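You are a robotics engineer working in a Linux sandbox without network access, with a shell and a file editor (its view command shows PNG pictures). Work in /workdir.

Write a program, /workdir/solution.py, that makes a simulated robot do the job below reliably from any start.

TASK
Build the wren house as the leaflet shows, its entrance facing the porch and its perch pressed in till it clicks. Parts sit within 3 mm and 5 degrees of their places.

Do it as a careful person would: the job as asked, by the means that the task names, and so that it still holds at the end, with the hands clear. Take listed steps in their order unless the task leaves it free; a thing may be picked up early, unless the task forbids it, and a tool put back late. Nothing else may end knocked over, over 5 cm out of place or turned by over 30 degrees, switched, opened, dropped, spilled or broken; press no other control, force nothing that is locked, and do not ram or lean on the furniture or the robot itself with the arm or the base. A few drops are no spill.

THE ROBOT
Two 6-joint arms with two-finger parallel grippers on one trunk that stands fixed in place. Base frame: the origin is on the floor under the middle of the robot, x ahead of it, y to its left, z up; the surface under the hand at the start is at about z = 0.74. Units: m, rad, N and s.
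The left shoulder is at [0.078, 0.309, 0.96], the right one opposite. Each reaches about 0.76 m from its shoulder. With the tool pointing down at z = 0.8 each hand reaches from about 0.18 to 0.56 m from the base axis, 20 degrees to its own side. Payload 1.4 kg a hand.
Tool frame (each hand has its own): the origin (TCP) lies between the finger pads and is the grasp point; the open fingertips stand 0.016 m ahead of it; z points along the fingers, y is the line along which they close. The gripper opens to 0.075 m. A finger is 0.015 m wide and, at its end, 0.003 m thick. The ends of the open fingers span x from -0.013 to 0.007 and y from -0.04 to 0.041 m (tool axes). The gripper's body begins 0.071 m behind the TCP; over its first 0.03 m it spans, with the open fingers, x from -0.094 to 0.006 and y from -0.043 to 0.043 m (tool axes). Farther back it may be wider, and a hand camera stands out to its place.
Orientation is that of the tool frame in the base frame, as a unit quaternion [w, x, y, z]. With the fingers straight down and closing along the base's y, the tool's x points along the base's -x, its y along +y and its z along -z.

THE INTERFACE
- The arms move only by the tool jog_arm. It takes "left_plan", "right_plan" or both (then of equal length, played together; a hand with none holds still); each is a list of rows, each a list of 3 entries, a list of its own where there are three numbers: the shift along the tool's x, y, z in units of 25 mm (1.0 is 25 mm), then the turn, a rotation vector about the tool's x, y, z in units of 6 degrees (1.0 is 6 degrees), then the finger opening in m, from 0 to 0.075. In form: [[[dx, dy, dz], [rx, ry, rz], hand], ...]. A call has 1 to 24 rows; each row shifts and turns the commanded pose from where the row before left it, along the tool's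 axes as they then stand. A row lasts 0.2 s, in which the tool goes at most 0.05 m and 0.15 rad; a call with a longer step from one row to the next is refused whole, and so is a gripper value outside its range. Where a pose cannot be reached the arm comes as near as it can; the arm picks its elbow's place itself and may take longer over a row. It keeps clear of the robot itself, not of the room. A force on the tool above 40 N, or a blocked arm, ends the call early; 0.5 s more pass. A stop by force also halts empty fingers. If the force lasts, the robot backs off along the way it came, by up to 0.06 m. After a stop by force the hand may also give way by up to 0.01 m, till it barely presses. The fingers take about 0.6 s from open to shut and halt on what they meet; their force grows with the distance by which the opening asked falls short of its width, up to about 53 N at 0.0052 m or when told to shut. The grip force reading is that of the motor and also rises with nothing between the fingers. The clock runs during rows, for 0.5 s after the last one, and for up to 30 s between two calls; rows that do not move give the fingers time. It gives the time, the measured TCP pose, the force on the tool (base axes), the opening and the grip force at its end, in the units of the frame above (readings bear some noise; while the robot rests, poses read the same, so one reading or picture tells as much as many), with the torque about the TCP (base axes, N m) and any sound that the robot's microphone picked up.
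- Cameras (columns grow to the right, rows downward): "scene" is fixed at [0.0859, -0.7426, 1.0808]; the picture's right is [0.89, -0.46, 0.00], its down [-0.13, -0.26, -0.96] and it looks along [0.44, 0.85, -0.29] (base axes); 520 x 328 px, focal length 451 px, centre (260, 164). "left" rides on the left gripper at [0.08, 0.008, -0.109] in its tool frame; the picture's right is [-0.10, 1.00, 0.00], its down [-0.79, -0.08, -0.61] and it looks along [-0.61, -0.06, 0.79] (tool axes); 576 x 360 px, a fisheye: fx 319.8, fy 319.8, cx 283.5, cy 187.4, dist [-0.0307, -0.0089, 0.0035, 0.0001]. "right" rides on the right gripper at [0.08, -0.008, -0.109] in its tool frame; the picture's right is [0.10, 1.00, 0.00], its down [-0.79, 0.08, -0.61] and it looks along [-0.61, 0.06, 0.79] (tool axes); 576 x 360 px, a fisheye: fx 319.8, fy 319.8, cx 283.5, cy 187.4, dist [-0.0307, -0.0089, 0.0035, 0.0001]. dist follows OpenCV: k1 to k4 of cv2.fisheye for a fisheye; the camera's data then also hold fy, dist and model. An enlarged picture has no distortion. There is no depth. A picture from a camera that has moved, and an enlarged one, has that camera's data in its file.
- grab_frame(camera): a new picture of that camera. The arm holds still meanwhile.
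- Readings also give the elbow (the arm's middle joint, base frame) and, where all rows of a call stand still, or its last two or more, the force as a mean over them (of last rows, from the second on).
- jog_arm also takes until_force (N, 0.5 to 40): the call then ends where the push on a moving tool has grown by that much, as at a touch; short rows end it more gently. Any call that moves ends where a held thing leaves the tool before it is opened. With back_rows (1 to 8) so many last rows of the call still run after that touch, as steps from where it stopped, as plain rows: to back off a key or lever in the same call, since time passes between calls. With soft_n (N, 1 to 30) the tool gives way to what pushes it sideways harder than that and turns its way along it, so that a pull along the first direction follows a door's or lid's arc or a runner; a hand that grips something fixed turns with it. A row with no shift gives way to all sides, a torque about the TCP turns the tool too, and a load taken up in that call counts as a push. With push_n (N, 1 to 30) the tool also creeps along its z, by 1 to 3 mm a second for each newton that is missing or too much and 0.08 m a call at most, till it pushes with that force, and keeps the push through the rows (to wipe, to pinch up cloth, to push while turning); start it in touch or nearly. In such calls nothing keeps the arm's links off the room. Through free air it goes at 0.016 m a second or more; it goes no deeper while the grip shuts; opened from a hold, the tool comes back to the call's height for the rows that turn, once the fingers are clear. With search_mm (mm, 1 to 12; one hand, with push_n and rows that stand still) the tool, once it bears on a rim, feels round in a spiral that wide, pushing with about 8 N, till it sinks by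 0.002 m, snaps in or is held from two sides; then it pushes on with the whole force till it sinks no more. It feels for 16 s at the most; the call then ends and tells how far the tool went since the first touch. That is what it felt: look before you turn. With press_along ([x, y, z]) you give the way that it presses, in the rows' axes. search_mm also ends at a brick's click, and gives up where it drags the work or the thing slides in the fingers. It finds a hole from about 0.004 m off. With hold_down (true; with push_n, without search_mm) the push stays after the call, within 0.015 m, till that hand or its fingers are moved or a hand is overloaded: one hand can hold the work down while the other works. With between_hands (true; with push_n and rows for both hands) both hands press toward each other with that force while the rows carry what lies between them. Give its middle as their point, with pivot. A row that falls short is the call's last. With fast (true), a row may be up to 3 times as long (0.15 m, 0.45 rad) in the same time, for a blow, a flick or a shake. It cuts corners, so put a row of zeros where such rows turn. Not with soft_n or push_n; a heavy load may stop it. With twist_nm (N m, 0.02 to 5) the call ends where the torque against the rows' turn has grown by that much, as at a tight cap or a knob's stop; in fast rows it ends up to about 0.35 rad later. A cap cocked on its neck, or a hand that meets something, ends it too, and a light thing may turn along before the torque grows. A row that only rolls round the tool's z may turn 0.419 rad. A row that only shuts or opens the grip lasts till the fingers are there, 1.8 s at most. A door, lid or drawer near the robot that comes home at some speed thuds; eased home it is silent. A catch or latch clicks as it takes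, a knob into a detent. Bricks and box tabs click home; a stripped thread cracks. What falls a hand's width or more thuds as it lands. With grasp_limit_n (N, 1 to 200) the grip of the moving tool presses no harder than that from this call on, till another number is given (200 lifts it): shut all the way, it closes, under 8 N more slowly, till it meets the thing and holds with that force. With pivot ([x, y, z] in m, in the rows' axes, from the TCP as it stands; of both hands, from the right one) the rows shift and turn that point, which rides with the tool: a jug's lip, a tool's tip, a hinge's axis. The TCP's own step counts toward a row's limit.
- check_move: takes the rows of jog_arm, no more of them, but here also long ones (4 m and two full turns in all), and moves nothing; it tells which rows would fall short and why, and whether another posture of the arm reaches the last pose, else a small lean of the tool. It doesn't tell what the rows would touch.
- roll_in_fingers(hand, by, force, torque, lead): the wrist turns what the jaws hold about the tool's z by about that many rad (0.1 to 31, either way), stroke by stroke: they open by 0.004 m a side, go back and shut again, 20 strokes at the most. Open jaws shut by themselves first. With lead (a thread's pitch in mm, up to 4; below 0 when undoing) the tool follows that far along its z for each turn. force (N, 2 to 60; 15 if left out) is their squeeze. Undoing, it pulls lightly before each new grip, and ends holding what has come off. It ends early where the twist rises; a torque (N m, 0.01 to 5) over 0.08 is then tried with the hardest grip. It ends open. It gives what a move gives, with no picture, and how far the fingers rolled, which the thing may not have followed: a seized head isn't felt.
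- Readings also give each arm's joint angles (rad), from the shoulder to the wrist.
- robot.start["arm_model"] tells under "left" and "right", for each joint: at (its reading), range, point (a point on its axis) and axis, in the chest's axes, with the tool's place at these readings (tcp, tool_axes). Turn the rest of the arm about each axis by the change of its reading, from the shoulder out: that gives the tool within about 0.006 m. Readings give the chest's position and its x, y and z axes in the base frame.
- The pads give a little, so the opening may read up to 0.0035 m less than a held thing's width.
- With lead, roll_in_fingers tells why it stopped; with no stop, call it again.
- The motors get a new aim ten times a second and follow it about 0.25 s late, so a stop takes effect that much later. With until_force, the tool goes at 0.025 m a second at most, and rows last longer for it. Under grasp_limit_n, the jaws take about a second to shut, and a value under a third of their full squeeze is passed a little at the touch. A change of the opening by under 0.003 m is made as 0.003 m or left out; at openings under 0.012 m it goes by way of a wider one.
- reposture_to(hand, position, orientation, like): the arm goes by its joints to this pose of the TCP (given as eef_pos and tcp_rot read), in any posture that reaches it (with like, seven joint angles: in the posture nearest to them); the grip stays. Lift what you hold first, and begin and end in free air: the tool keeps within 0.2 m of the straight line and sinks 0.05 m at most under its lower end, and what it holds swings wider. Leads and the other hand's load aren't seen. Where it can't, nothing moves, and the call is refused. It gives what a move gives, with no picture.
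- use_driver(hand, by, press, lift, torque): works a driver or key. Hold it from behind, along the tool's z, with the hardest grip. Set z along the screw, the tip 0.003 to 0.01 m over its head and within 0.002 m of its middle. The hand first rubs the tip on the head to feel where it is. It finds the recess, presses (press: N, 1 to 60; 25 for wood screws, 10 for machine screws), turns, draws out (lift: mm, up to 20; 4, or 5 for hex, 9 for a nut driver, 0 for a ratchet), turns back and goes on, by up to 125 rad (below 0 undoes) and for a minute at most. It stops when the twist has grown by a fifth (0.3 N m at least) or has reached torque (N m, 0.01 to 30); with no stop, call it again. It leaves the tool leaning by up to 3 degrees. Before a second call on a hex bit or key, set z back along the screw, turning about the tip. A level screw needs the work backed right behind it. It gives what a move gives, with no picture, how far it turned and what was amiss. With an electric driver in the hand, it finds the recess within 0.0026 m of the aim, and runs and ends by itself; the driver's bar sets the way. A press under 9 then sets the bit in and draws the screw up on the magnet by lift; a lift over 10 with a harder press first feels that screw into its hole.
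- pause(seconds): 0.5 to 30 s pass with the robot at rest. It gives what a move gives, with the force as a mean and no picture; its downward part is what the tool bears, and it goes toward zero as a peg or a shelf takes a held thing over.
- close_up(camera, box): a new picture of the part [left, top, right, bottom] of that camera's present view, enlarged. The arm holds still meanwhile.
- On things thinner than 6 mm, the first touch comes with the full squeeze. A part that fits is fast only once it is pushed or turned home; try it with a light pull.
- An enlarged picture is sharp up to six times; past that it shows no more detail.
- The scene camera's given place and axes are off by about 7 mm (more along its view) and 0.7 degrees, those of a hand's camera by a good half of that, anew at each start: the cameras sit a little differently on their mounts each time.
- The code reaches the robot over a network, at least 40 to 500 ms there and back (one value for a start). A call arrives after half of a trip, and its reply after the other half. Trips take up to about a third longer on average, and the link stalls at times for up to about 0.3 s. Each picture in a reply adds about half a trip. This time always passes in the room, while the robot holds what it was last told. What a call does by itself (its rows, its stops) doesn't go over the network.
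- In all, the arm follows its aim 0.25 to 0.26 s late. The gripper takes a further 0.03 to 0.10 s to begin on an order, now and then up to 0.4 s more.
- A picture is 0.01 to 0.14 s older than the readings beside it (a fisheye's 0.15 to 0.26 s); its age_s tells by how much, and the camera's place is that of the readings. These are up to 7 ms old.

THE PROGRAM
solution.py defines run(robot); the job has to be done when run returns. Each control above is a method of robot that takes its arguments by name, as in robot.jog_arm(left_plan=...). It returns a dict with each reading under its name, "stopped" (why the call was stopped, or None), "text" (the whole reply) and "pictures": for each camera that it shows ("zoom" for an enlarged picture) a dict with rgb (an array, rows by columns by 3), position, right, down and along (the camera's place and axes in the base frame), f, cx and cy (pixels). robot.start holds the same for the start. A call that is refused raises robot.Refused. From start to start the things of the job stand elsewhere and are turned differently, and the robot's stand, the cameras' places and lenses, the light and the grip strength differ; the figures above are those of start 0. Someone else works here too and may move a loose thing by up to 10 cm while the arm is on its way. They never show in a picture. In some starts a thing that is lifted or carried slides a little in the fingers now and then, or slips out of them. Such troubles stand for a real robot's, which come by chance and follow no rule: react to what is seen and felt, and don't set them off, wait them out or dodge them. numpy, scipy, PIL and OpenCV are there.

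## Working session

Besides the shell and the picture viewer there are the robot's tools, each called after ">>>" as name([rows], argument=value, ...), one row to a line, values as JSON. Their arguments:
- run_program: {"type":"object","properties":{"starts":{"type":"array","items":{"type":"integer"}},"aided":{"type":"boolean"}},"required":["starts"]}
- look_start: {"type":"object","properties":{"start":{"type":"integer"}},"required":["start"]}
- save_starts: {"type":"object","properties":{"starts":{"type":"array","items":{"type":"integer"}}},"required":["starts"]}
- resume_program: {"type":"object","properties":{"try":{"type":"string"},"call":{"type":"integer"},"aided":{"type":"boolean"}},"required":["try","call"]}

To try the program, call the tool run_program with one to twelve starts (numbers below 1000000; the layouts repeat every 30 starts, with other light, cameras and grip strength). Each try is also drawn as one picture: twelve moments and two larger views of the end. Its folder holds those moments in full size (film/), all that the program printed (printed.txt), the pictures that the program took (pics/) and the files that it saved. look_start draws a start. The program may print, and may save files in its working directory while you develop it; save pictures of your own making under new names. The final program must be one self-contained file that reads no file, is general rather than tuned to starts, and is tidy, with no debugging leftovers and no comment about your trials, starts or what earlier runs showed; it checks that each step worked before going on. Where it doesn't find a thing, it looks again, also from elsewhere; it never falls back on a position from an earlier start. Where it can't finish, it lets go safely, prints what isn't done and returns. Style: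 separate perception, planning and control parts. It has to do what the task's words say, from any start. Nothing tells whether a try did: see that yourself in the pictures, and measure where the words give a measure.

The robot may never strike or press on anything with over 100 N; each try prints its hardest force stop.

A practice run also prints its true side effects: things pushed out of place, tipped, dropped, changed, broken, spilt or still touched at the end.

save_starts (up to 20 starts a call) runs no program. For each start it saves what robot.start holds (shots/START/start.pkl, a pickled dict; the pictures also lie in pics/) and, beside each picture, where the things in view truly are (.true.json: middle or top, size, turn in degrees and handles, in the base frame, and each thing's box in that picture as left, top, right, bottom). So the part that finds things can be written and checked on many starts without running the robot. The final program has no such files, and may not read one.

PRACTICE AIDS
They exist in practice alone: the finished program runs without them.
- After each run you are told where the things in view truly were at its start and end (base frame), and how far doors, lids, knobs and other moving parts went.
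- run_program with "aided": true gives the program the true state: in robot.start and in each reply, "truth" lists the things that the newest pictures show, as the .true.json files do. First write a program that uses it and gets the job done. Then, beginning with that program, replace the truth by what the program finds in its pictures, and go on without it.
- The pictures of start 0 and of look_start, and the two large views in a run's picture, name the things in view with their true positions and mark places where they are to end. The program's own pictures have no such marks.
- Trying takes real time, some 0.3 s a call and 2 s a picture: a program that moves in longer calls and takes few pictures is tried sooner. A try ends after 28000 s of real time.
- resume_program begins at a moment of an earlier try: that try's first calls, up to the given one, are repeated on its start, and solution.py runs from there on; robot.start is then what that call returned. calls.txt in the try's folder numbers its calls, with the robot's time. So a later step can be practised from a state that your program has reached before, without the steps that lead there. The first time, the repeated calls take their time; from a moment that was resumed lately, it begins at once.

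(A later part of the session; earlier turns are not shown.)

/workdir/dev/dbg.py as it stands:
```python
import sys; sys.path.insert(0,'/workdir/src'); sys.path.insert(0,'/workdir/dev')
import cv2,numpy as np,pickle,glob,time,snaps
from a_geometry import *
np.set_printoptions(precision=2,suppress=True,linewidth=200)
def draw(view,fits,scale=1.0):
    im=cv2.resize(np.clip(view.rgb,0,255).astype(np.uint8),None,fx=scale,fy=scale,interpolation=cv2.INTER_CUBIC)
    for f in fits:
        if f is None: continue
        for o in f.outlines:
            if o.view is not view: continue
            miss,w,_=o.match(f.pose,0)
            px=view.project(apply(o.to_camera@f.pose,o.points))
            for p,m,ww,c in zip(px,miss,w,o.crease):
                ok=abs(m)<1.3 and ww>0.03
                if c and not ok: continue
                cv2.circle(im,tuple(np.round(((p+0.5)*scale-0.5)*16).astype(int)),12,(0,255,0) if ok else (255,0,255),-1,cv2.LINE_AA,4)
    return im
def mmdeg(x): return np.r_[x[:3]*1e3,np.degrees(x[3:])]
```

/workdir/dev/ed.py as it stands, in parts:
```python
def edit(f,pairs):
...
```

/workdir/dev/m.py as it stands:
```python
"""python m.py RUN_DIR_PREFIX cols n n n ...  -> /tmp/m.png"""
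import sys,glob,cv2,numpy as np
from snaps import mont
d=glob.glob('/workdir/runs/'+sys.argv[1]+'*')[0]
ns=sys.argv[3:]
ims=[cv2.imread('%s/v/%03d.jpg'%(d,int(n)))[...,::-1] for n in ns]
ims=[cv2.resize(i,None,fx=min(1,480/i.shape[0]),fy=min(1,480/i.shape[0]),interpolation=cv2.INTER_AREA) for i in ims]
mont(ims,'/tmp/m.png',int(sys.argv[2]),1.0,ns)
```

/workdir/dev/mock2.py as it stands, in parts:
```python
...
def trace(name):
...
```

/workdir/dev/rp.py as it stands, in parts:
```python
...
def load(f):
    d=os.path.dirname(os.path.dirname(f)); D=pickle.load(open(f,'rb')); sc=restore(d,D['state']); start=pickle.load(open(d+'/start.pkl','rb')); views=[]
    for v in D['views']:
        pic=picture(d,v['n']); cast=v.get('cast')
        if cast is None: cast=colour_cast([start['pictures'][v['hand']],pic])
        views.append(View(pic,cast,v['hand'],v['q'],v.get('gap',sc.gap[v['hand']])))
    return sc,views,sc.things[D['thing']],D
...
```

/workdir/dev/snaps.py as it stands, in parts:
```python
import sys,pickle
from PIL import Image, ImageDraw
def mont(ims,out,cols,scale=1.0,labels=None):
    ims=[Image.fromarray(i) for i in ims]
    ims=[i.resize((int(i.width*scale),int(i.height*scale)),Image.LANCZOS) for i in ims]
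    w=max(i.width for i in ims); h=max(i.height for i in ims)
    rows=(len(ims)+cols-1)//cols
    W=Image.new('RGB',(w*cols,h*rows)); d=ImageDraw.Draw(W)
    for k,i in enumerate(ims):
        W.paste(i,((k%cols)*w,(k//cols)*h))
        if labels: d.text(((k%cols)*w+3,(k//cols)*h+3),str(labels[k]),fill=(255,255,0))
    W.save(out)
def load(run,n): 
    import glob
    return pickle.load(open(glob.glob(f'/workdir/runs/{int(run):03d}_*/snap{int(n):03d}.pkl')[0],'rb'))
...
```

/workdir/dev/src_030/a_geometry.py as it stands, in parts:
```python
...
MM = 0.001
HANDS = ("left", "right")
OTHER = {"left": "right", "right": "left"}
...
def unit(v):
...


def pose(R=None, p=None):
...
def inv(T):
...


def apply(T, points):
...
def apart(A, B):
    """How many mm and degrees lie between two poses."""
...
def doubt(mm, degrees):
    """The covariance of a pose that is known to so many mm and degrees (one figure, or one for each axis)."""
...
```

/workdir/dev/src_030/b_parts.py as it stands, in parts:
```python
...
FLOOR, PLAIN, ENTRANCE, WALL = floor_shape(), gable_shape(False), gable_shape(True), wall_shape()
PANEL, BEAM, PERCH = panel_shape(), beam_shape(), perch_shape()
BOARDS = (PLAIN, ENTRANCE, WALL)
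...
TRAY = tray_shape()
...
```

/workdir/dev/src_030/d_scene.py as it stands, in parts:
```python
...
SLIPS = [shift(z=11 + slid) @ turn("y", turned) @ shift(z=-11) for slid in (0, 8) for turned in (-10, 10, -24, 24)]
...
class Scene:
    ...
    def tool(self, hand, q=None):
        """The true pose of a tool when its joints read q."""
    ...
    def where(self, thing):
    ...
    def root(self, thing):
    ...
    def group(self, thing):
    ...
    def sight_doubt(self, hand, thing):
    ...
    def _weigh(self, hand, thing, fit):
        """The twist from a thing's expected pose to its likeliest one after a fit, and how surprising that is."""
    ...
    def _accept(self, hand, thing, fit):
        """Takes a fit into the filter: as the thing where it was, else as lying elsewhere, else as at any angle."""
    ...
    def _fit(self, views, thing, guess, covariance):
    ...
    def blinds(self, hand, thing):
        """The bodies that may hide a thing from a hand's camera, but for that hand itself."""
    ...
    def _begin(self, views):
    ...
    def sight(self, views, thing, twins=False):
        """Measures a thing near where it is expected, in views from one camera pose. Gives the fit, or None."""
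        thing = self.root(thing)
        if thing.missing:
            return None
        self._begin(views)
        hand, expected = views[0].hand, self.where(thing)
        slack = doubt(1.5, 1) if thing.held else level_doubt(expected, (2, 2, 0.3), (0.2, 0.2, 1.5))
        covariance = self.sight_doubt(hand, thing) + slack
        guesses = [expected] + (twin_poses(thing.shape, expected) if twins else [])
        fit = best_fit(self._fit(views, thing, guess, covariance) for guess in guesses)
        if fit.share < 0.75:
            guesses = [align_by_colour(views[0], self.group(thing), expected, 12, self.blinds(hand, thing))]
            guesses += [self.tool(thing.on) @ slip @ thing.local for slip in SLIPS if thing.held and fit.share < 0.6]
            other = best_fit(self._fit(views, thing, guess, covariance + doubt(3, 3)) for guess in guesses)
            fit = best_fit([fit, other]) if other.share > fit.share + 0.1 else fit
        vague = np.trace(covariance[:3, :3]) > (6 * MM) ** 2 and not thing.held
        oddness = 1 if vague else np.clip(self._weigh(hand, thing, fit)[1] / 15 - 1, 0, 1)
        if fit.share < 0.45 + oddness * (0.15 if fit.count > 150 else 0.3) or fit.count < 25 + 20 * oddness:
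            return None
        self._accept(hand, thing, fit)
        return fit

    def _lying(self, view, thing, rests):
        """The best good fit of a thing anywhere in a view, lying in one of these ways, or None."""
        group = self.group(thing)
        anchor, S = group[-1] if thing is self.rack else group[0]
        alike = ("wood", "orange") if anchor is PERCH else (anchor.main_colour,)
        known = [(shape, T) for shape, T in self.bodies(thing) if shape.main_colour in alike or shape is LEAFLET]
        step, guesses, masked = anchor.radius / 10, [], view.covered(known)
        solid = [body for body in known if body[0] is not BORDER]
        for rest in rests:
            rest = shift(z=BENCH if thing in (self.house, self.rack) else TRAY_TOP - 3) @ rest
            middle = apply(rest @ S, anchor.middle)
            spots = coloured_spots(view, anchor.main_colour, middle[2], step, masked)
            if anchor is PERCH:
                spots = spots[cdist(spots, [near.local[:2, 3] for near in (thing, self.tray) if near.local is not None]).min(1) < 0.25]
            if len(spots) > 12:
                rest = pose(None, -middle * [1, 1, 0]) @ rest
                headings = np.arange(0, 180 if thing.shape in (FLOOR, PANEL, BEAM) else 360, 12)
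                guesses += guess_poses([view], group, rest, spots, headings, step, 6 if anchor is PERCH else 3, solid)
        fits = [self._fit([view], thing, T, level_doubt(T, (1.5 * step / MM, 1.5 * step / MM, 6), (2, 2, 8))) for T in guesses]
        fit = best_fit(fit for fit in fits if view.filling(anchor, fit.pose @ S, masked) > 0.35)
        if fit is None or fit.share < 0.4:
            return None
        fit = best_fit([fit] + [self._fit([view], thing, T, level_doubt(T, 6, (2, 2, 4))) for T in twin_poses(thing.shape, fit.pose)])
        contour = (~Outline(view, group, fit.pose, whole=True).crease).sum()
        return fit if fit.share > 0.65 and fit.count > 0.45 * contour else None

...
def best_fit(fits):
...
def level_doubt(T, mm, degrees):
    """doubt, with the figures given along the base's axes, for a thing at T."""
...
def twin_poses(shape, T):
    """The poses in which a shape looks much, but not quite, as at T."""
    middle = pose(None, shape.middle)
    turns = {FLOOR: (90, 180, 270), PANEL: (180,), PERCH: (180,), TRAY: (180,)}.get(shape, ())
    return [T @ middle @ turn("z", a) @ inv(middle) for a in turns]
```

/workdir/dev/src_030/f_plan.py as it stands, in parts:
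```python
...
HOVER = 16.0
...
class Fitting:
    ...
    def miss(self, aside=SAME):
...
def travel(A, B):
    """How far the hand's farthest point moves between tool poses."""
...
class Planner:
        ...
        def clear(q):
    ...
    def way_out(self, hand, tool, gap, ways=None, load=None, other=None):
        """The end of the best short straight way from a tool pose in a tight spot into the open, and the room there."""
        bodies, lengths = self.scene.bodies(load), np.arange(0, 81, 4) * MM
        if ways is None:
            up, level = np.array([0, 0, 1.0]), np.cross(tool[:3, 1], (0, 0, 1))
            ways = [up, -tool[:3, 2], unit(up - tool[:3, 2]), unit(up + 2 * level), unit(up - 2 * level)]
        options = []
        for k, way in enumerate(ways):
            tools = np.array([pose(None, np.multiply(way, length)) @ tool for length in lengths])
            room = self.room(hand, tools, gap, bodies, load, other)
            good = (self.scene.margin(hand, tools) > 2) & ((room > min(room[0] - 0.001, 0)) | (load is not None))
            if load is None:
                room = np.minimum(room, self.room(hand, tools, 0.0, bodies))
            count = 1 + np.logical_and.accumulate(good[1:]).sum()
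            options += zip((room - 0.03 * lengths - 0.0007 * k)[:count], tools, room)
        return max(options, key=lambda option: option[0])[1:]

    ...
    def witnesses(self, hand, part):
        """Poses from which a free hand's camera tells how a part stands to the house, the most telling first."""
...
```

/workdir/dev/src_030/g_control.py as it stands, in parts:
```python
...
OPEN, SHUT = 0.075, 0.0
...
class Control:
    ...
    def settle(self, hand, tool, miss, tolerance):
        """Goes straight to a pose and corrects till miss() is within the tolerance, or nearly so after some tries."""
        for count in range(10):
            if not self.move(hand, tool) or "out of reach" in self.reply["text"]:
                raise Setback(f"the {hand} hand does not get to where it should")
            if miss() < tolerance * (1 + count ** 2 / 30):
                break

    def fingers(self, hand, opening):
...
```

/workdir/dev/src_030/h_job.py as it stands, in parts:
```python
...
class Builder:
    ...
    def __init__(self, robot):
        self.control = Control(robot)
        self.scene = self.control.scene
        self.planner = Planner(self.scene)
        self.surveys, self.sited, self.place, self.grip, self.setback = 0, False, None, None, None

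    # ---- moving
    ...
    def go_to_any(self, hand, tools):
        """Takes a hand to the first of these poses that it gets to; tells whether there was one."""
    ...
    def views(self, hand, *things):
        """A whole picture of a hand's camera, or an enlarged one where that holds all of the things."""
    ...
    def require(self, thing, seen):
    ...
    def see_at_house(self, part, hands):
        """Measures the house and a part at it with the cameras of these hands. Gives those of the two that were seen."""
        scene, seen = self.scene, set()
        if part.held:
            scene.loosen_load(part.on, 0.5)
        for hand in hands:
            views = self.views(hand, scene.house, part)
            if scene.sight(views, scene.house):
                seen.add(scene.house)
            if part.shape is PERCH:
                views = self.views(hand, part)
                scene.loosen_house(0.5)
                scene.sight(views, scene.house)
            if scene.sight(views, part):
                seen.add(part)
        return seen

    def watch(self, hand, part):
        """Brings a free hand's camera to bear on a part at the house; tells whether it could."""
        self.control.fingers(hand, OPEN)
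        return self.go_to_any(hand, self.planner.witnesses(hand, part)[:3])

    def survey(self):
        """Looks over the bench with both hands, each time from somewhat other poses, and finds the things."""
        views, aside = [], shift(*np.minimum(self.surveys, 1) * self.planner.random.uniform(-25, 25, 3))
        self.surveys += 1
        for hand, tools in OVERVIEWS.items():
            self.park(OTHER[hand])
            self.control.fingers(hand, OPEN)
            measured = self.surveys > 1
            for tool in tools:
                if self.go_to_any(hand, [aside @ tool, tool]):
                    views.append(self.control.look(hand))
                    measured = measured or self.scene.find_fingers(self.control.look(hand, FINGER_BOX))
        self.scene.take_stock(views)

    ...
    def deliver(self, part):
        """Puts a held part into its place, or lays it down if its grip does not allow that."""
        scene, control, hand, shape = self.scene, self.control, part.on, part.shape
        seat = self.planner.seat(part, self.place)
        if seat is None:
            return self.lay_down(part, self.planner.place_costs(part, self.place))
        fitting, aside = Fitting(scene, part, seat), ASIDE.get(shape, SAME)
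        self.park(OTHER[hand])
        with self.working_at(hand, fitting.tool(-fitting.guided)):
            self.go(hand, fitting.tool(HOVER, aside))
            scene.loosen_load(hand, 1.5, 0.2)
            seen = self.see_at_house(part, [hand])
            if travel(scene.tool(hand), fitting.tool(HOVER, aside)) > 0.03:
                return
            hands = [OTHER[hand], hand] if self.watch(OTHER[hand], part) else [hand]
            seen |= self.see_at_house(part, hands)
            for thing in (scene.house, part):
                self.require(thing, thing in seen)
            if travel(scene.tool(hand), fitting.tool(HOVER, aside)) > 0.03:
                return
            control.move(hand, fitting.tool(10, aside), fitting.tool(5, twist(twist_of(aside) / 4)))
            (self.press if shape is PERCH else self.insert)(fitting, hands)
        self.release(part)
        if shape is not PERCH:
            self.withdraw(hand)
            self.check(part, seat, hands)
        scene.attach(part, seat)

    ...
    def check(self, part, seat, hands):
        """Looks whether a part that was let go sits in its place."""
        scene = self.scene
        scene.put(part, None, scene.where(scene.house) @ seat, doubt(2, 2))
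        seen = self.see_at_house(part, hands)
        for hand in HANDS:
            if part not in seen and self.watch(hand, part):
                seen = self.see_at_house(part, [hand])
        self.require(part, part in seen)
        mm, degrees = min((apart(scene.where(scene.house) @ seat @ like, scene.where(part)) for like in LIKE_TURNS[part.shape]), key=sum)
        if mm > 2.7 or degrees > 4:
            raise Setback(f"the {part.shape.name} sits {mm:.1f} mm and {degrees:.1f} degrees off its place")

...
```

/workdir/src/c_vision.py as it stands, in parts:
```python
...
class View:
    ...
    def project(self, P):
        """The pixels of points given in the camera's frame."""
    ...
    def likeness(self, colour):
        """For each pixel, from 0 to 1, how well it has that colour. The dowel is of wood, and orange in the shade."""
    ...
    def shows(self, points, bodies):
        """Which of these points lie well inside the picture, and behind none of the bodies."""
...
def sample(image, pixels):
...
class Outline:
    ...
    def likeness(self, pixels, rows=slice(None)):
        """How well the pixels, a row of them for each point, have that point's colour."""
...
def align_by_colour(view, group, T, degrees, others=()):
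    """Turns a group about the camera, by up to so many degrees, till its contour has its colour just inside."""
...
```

```bash
cd /workdir; for s in 105 106; do sed 's/  */ /g' runs/022_start$s/log.txt | grep -B2 -A22 "slipped" | grep -v "^ [lr] p.*gap [0-9.]* $\|sight rack\|sight tray\|sight floor\|WITHDRAW" | cut -c1-130; done; cd dev; python m.py 030_start142 3 39 40 41 42 43 44
```

```text
 r p[ 462.3 -309.4 793.9] lag[ 0.1 -0.5 1.6 -0. -0.2 -0.1] F[-0.4 0.5 -0.6] gap 0.0 stopped in row 3 (right hand): the held thing 
!! the roof panel slipped out of the fingers
 214.7 #146 FIND roof panel
 v050r search roof panel ok 0.98/249 [ -0.4 -0.7 -17.8 0.2 0.2 0.4] s-1
 214.7 #147 FETCH roof panel
 214.7 #147 TAKE roof panel grip[ -4. 0. 26.3 0. 180. 0. ]
 v051r sight roof panel ok 0.95/237 [ 0.3 0.1 0.3 0. -0.1 -0. ] s2
 v052r sight roof panel ok 0.95/230 [-0.5 -0.3 -0.4 -0.1 0. 0.1] s3
 223.4 #156 DELIVER roof panel
 v053r sight roof panel ok 0.96/209 [-0. -0.2 -0.1 0.1 -0.1 0. ] s0
 229.6 #159 WATCH roof panel
--
 308.0 #219 DELIVER ridge beam
 l p[ 301.2 -118.3 843.9] lag[ -48.4 -223.2 132.5 12.4 -0.4 27.1] F[ 0.2 -1.8 -1. ] gap 0.0 stopped in row 4 (left hand): the held
!! the ridge beam slipped out of the fingers
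 309.5 #220 FIND ridge beam
 v071l search ridge beam ok 1.00/144 [-27.3 -12.1 -67.5 0.3 -0.1 -5.5] s-1
 309.5 #221 FETCH ridge beam
 309.5 #221 TAKE ridge beam grip[ 0. 4.6 26. 113.4 113.4 -25.1]
 v072l sight ridge beam ok 1.00/151 [ 0.2 0.2 0.8 -0. 0. -0. ] s3
 v073l sight ridge beam ok 0.91/183 [0.3 0.3 0. 0. 0. 0.1] s1
 319.9 #231 DELIVER ridge beam
 v074l sight ridge beam ok 0.82/152 [-0.4 -1.1 1.1 -0. 0.2 -0.1] s1
 324.1 #233 WATCH ridge beam
 r p[ 514.7 -285.3 790.1] lag[-4.3 3.9 5.4 -0.7 -1.3 0.2] F[-0.4 -0.1 0.1] gap 0.0 stopped in row 3 (right hand): the held thing l
!! the roof panel slipped out of the fingers
 224.5 #161 FIND roof panel
 v054r search roof panel ok 0.99/216 [ -2.6 0.9 -13. -0.4 0.8 0.5] s-1
 224.5 #162 FETCH roof panel
 224.5 #162 TAKE roof panel grip[ -4. 0. 26.3 0. 180. 0. ]
 v055r sight roof panel ok 0.88/220 [ 1.1 -0.4 0.3 -0. -0.3 -0.1] s7
 v056r sight roof panel ok 0.96/231 [ 0.1 0. 0.2 0. -0.1 -0.1] s1
 236.0 #174 DELIVER roof panel
```

View /tmp/m.png

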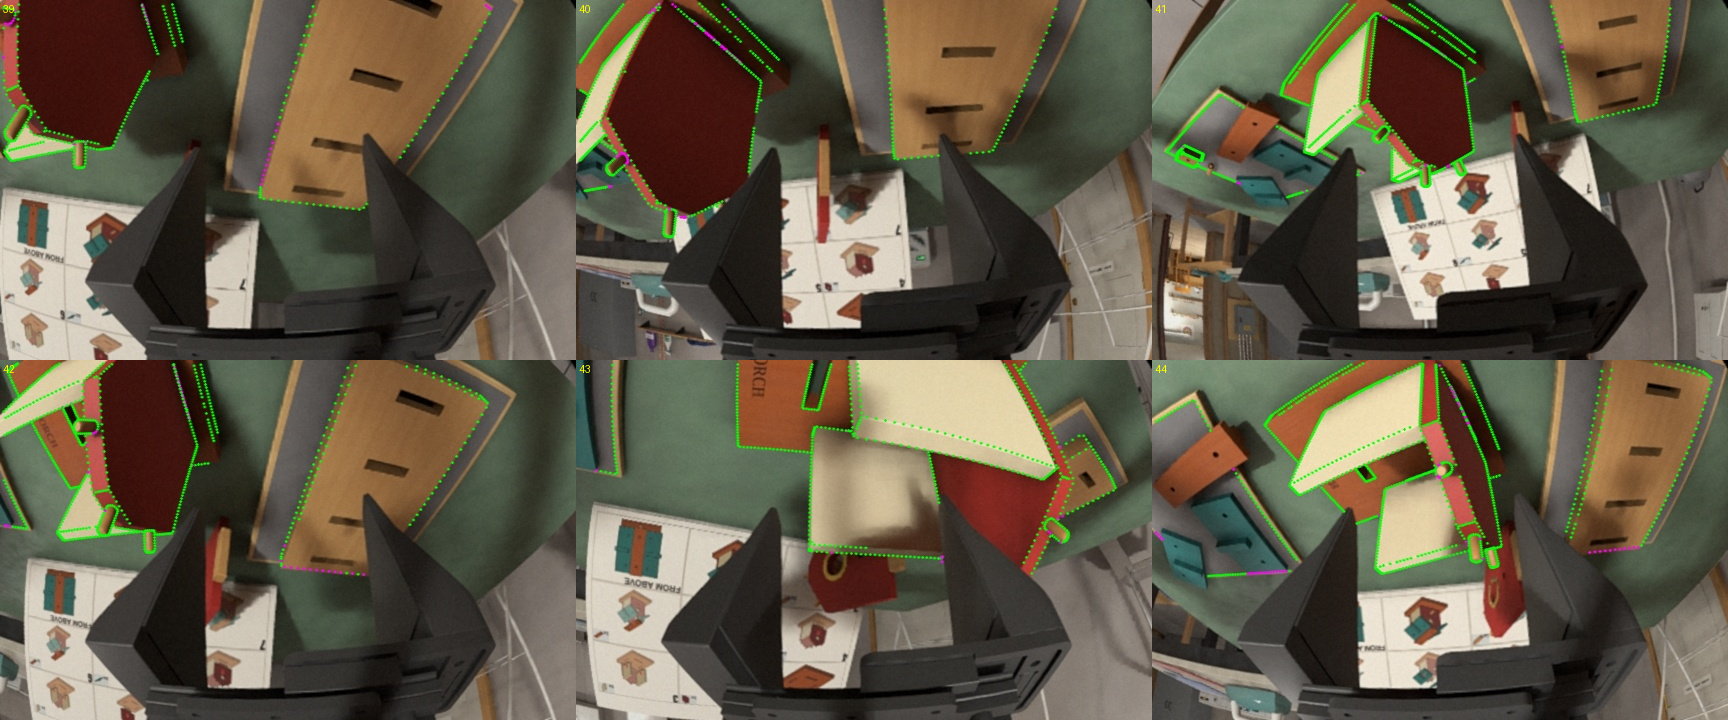

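```bash
cd /workdir/dev; python - <<'E'
from ed import edit
edit('d_scene.py',[
(('''        """Measures a thing near where it is expected, in views''','''    def _lying('''),
'''        """Measures a thing near where it is expected, in views from one camera pose. Gives the fit, or None.

        A board that is seen edge-on would fit in many poses, so such a view may only refine the expected one.
        """
        thing = self.root(thing)
        if thing.missing:
            return None
        self._begin(views)
        hand, expected = views[0].hand, self.where(thing)
        slack = doubt(1.5, 1) if thing.held else level_doubt(expected, (2, 2, 0.3), (0.2, 0.2, 1.5))
        covariance = self.sight_doubt(hand, thing) + slack
        edge_on = thing.shape in BOARDS and abs(unit(apply(inv(expected), views[0].camera[:3, 3]) - thing.shape.middle)[1]) < 0.12
        guesses = [expected] + (twin_poses(thing.shape, expected) if twins else [])
        fit = best_fit(self._fit(views, thing, guess, covariance) for guess in guesses)
        if fit.share < 0.75 and not (edge_on and thing.held):
            guesses = [align_by_colour(views[0], self.group(thing), expected, 12, self.blinds(hand, thing))]
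            guesses += [self.tool(thing.on) @ slip @ thing.local for slip in SLIPS if thing.held and fit.share < 0.6]
            other = best_fit(self._fit(views, thing, guess, covariance + doubt(3, 3)) for guess in guesses)
            fit = best_fit([fit, other]) if other.share > fit.share + 0.1 else fit
        vague = np.trace(covariance[:3, :3]) > (6 * MM) ** 2 and not thing.held
        oddness = 1 if vague else np.clip(self._weigh(hand, thing, fit)[1] / 15 - 1, 0, 1)
        if fit.share < 0.45 + oddness * (0.15 if fit.count > 150 else 0.3) or fit.count < 25 + 20 * oddness:
            return None
        if edge_on and thing.held and (oddness > 0 or apart(expected, fit.pose)[0] > 6):
            return None
        self._accept(hand, thing, fit)
        return fit

'''),
('''    """The poses in which a shape looks much, but not quite, as at T."""
    middle = pose(None, shape.middle)
    turns = {FLOOR: (90, 180, 270), PANEL: (180,), PERCH: (180,), TRAY: (180,)}.get(shape, ())
''','''    """The poses in which a lying shape looks much, but not quite, as at T."""
    middle = pose(None, shape.middle)
    turns = {FLOOR: (90, 180, 270), PANEL: (180,), PERCH: (180,), TRAY: (180,)}.get(shape, ()) * int(abs(T[2, 0]) < 0.9)
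'''),
])
edit('d_scene.py',[
('''        A board that is seen edge-on would fit in many poses, so such a view may only refine the expected one.''',
'''        A held board that is seen edge-on would fit in many poses, so such a view may only refine the expected one.'''),
('''        edge_on = thing.shape in BOARDS and abs(unit(apply(inv(expected), views[0].camera[:3, 3]) - thing.shape.middle)[1]) < 0.12
''','''        eye = unit(apply(inv(expected), views[0].camera[:3, 3]) - thing.shape.middle)
        edge_on = thing.held and thing.shape in BOARDS and abs(eye[1]) < 0.15
'''),
('not (edge_on and thing.held)','not edge_on'),('if edge_on and thing.held and (','if edge_on and ('),
])
edit('f_plan.py',[
('''            up, level = np.array([0, 0, 1.0]), np.cross(tool[:3, 1], (0, 0, 1))
            ways = [up, -tool[:3, 2], unit(up - tool[:3, 2]), unit(up + 2 * level), unit(up - 2 * level)]
''','''            level = unit(np.cross(tool[:3, 1], (0, 1e-6, 1)))
            up = np.cross(level, tool[:3, 1])
            ways = [up, -tool[:3, 2], unit(up - tool[:3, 2]), unit(up + 2 * level), unit(up - 2 * level), (0, 0, 1)]
'''),
('''            if load is None:
                room = np.minimum(room, self.room(hand, tools, 0.0, bodies))
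''','''            tightest = np.minimum.accumulate(room)
            if load is None:
                room = np.minimum(room, self.room(hand, tools, 0.0, bodies))
'''),
('zip((room - 0.03 * lengths','zip((room + tightest - 0.03 * lengths'),
])
edit('g_control.py',[
('''        """Goes straight to a pose and corrects till miss() is within the tolerance, or nearly so after some tries."""''',
'''        """Goes straight to a pose and corrects till miss() is within the tolerance, or nearly so after some tries,
        or till the hand bears on something."""'''),
('''            if miss() < tolerance * (1 + count ** 2 / 30):''','''            if miss() < tolerance * (1 + count ** 2 / 30) or (count and np.linalg.norm(self.reply[hand + "_force"]) > 6):'''),
])
edit('h_job.py',[
(('''    def watch(self, hand, part):''','''    def survey('''),
'''    def watch(self, hand, part):
        """Takes a free hand to one pose after another till its camera sees a part at the house; tells whether it does."""
        self.control.fingers(hand, OPEN)
        tools = self.planner.witnesses(hand, part)
        return any(self.go_to_any(hand, tools[first:first + 3]) and part in self.see_at_house(part, [hand]) for first in (0, 3, 6))

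'''),
('''            seen = self.see_at_house(part, [hand])
            if travel(scene.tool(hand), fitting.tool(HOVER, aside)) > 0.03:
                return
            hands = [OTHER[hand], hand] if self.watch(OTHER[hand], part) else [hand]
            seen |= self.see_at_house(part, hands)
            for thing in (scene.house, part):
                self.require(thing, thing in seen)
''','''            self.sighted.clear()
            self.see_at_house(part, [hand])
            if travel(scene.tool(hand), fitting.tool(HOVER, aside)) > 0.03:
                return
            hands = [OTHER[hand], hand] if self.watch(OTHER[hand], part) else [hand]
            self.see_at_house(part, [hand])
            for thing in (scene.house, part):
                self.require(thing, thing in self.sighted)
'''),
('''        seen = self.see_at_house(part, hands)
        for hand in HANDS:
            if part not in seen and self.watch(hand, part):
                seen = self.see_at_house(part, [hand])
        self.require(part, part in seen)
''','''        self.require(part, part in self.see_at_house(part, hands) or any(self.watch(hand, part) for hand in HANDS))
'''),
('''                seen.add(part)
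        return seen
''','''                seen.add(part)
        self.sighted |= seen
        return seen
'''),
('''        self.surveys, self.sited, self.place, self.grip, self.setback = 0, False, None, None, None
''','''        self.surveys, self.sited, self.sighted = 0, False, set()
        self.place = self.grip = self.setback = None
'''),
])
E
cat mock2.py; sed -n 1,200p mock.py
```

```text
import sys
args=sys.argv[1:]; sys.argv=sys.argv[:1]
exec(open('mock.py').read())
def trace(name):
    f=getattr(Builder,name)
    def g(self,*a,**k):
        d=[]
        for x in a:
            if isinstance(x,Thing): d.append(x.shape.name+str((self.scene.where(x)[:3,3]*1e3).round()))
            if isinstance(x,Grip): d.append(x.hand+str(np.r_[twist_of(x.tool)[:3]*1e3,np.degrees(twist_of(x.tool)[3:])].round()))
        print('   ',name,*d); return f(self,*a,**k)
    setattr(Builder,name,g)
for n in ('take','lay_down','deliver','release'): trace(n)
for LAY in [int(a) for a in args]:
    m=Mock(LAY); t0=time.time(); b=Builder(m); b.build(); print(LAY,'left',[s.name for s in b.left_to_do()],'sim %.0f calls %d pics %d cpu %.0f'%(m.t,m.calls,m.pics,time.time()-t0),flush=True)
"""Kinematic stand-in for the robot, to shake out slips in the program's logic (no vision, no contact)."""
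from dbg import *
import h_job; from h_job import *
import study,t_plan
class Mock:
    class Refused(Exception): pass
    def __init__(s,lay):
        s.start=pickle.load(open(f'/workdir/shots/{lay}/start.pkl','rb')); s.T={h:read_pose(s.start,h) for h in HANDS}; s.gap={h:0.075 for h in HANDS}; s.t=0; s.calls=0; s.pics=0
        s.X={h:inv(s.T[h])@camera_of(s.start['pictures'][h]) for h in HANDS}; s.width=0.01; s.nudges=0
    def jog_arm(s,left_plan=None,right_plan=None,**k):
        for h,p in zip(HANDS,(left_plan,right_plan)):
            for d,w,g in p or []:
                assert len(p)<=24 and np.linalg.norm(d)<=2 and np.linalg.norm(w)*np.radians(6)<=0.15 and 0<=g<=0.075,(d,w,g)
                s.T[h]=s.T[h]@twist(np.r_[np.array(d)*0.025,np.array(w)*np.radians(6)]); s.gap[h]=g if g else (s.width if s.who==h else 0)
        s.t+=0.2*len(left_plan or right_plan)+0.8; s.calls+=1; s.nudges+=bool(left_plan and right_plan)
        r=dict(text='heard: snap' if s.nudges==4 else '',stopped=None,time=s.t)
        for h in HANDS:
            x,y,z,w=Rotation.from_matrix(s.T[h][:3,:3]).as_quat(); r.update({h+'_tcp_rot':[w,x,y,z],h+'_eef_pos':s.T[h][:3,3].tolist(),h+'_finger_gap':s.gap[h],h+'_force':[0,0,0]})
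        return r
    def grab_frame(s,camera):
        C=s.T[camera]@s.X[camera]; p=dict(s.start['pictures'][camera],right=C[:3,0],down=C[:3,1],along=C[:3,2],position=C[:3,3]); s.pics+=1
        return dict(pictures={camera:p,'zoom':p})
    def close_up(s,camera,box): return s.grab_frame(camera)
def stock(self,views):
    for a,b in zip(self.things,t_plan.scene_of(LAY).things): a.missing=False; self.covariance[a.rows,a.rows]=1e-6; a.local=b.local
Scene.take_stock=stock; Scene.find_fingers=lambda s,v:True; Scene.sight=lambda s,*a,**k:True
depth=Fitting.depth
Fitting.depth=lambda s: 5 if s.part.shape is PERCH else depth(s)
def attempt(self,action,*a):
    try: action(*a)
    except Setback as e: self.setback=e; print('  !!',e); return False
    return True
Builder.attempt=attempt
take=Builder.take
def take2(self,thing,grip): self.control.robot.width=grip.width; self.control.robot.who=grip.hand; return take(self,thing,grip)
Builder.take=take2
for LAY in [int(a) for a in sys.argv[1:]]:
    m=Mock(LAY); t0=time.time(); b=Builder(m); b.build(); print(LAY,'left',[s.name for s in b.left_to_do()],'sim %.0f calls %d pics %d cpu %.0f'%(m.t,m.calls,m.pics,time.time()-t0),flush=True)
```

```bash
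cd /workdir/dev; python - <<'E'
import cv2,glob,numpy as np
from snaps import mont
from rp import *
# how the entrance gable looks from both sides
ims=[];names=[];ring={}
for f,name,last,sh,cnt in pickle.load(open('/tmp/corpus.pkl','rb')):
    if name!='entrance gable': continue
    sc,views,th,D=load(f); sc._begin(views); v=views[0]; T=sc.where(th)
    eye=unit(apply(inv(T),v.camera[:3,3])-(0,0,0.075))
    if abs(eye[1])<0.35: continue
    fit=sc._fit(views,th,T,doubt(2,2)); T=fit.pose; side=np.sign(eye[1])
    a=np.arange(24)*np.pi/12; P=apply(T,np.c_[17.5*np.cos(a),0*a+6*side,75+17.5*np.sin(a)]*MM)
    ok=v.shows(P,sc.blinds(v.hand,th)); px=v.project(apply(inv(v.camera),P))
    if ok.sum()<6: continue
    red=sample(v.likeness('red'),px[None])[0][ok]; hue=sample(v.hue,px[None])[0][ok]
    print(int(side),'%.2f'%eye[1],ok.sum(),'red %.2f'%red.mean(),np.median(hue,0),end=' | ')
    if sum(n==str(side) for n in names)<4:
        c=px.mean(0).astype(int); ims.append(cv2.resize(cv2.getRectSubPix(v.rgb.astype(np.uint8),(200,200),tuple(c.tolist())),(400,400))); names.append(str(side))
mont(ims,'/tmp/m.png',4,1.0,names)
E
```

```text
1 0.68 24 red 0.93 [ 1.11 -0.13] | 1 0.66 24 red 0.94 [ 1.1  -0.14] | -1 -0.83 16 red 0.00 [ 0.14 -0.79] | -1 -0.83 24 red 0.00 [ 0.16 -0.81] | -1 -0.81 24 red 0.00 [ 0.23 -0.87] | -1 -0.61 24 red 0.00 [ 0.19 -0.8 ] | -1 -0.61 24 red 0.00 [ 0.23 -0.8 ] | -1 -0.59 24 red 0.00 [ 0.28 -0.84] | -1 -0.86 24 red 0.00 [ 0.3  -0.81] | -1 -0.85 24 red 0.00 [ 0.33 -0.81] | -1 -0.84 24 red 0.00 [ 0.32 -0.8 ] | -1 -0.56 8 red 0.00 [ 0.23 -0.72] | -1 -0.57 12 red 0.00 [ 0.22 -0.7 ] | -1 -0.56 20 red 0.00 [ 0.27 -0.71] | 1 0.70 24 red 0.91 [ 1.1  -0.12] | 1 0.68 24 red 0.92 [ 1.1  -0.13] | 1 0.65 24 red 0.92 [ 1.1  -0.13] | -1 -0.83 14 red 0.00 [ 0.18 -0.8 ]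 | -1 -0.82 17 red 0.00 [ 0.18 -0.8 ] | -1 -0.81 24 red 0.00 [ 0.18 -0.81] | 1 0.61 24 red 0.92 [ 1.11 -0.13] | 1 0.58 24 red 0.93 [ 1.09 -0.13] | 1 0.56 24 red 0.94 [ 1.08 -0.14] | -1 -0.86 12 red 0.00 [ 0.27 -0.8 ] | -1 -0.85 17 red 0.00 [ 0.23 -0.76] | -1 -0.83 24 red 0.00 [ 0.18 -0.79] | 1 0.76 24 red 0.96 [ 1.06 -0.12] | 1 0.74 24 red 0.95 [ 1.07 -0.13] | 1 0.71 24 red 0.95 [ 1.06 -0.13] | -1 -0.86 24 red 0.00 [ 0.21 -0.77] | -1 -0.86 24 red 0.00 [ 0.22 -0.76] | -1 -0.86 24 red 0.00 [ 0.22 -0.76] | -1 -0.84 24 red 0.00 [ 0.21 -0.8 ] | 
```

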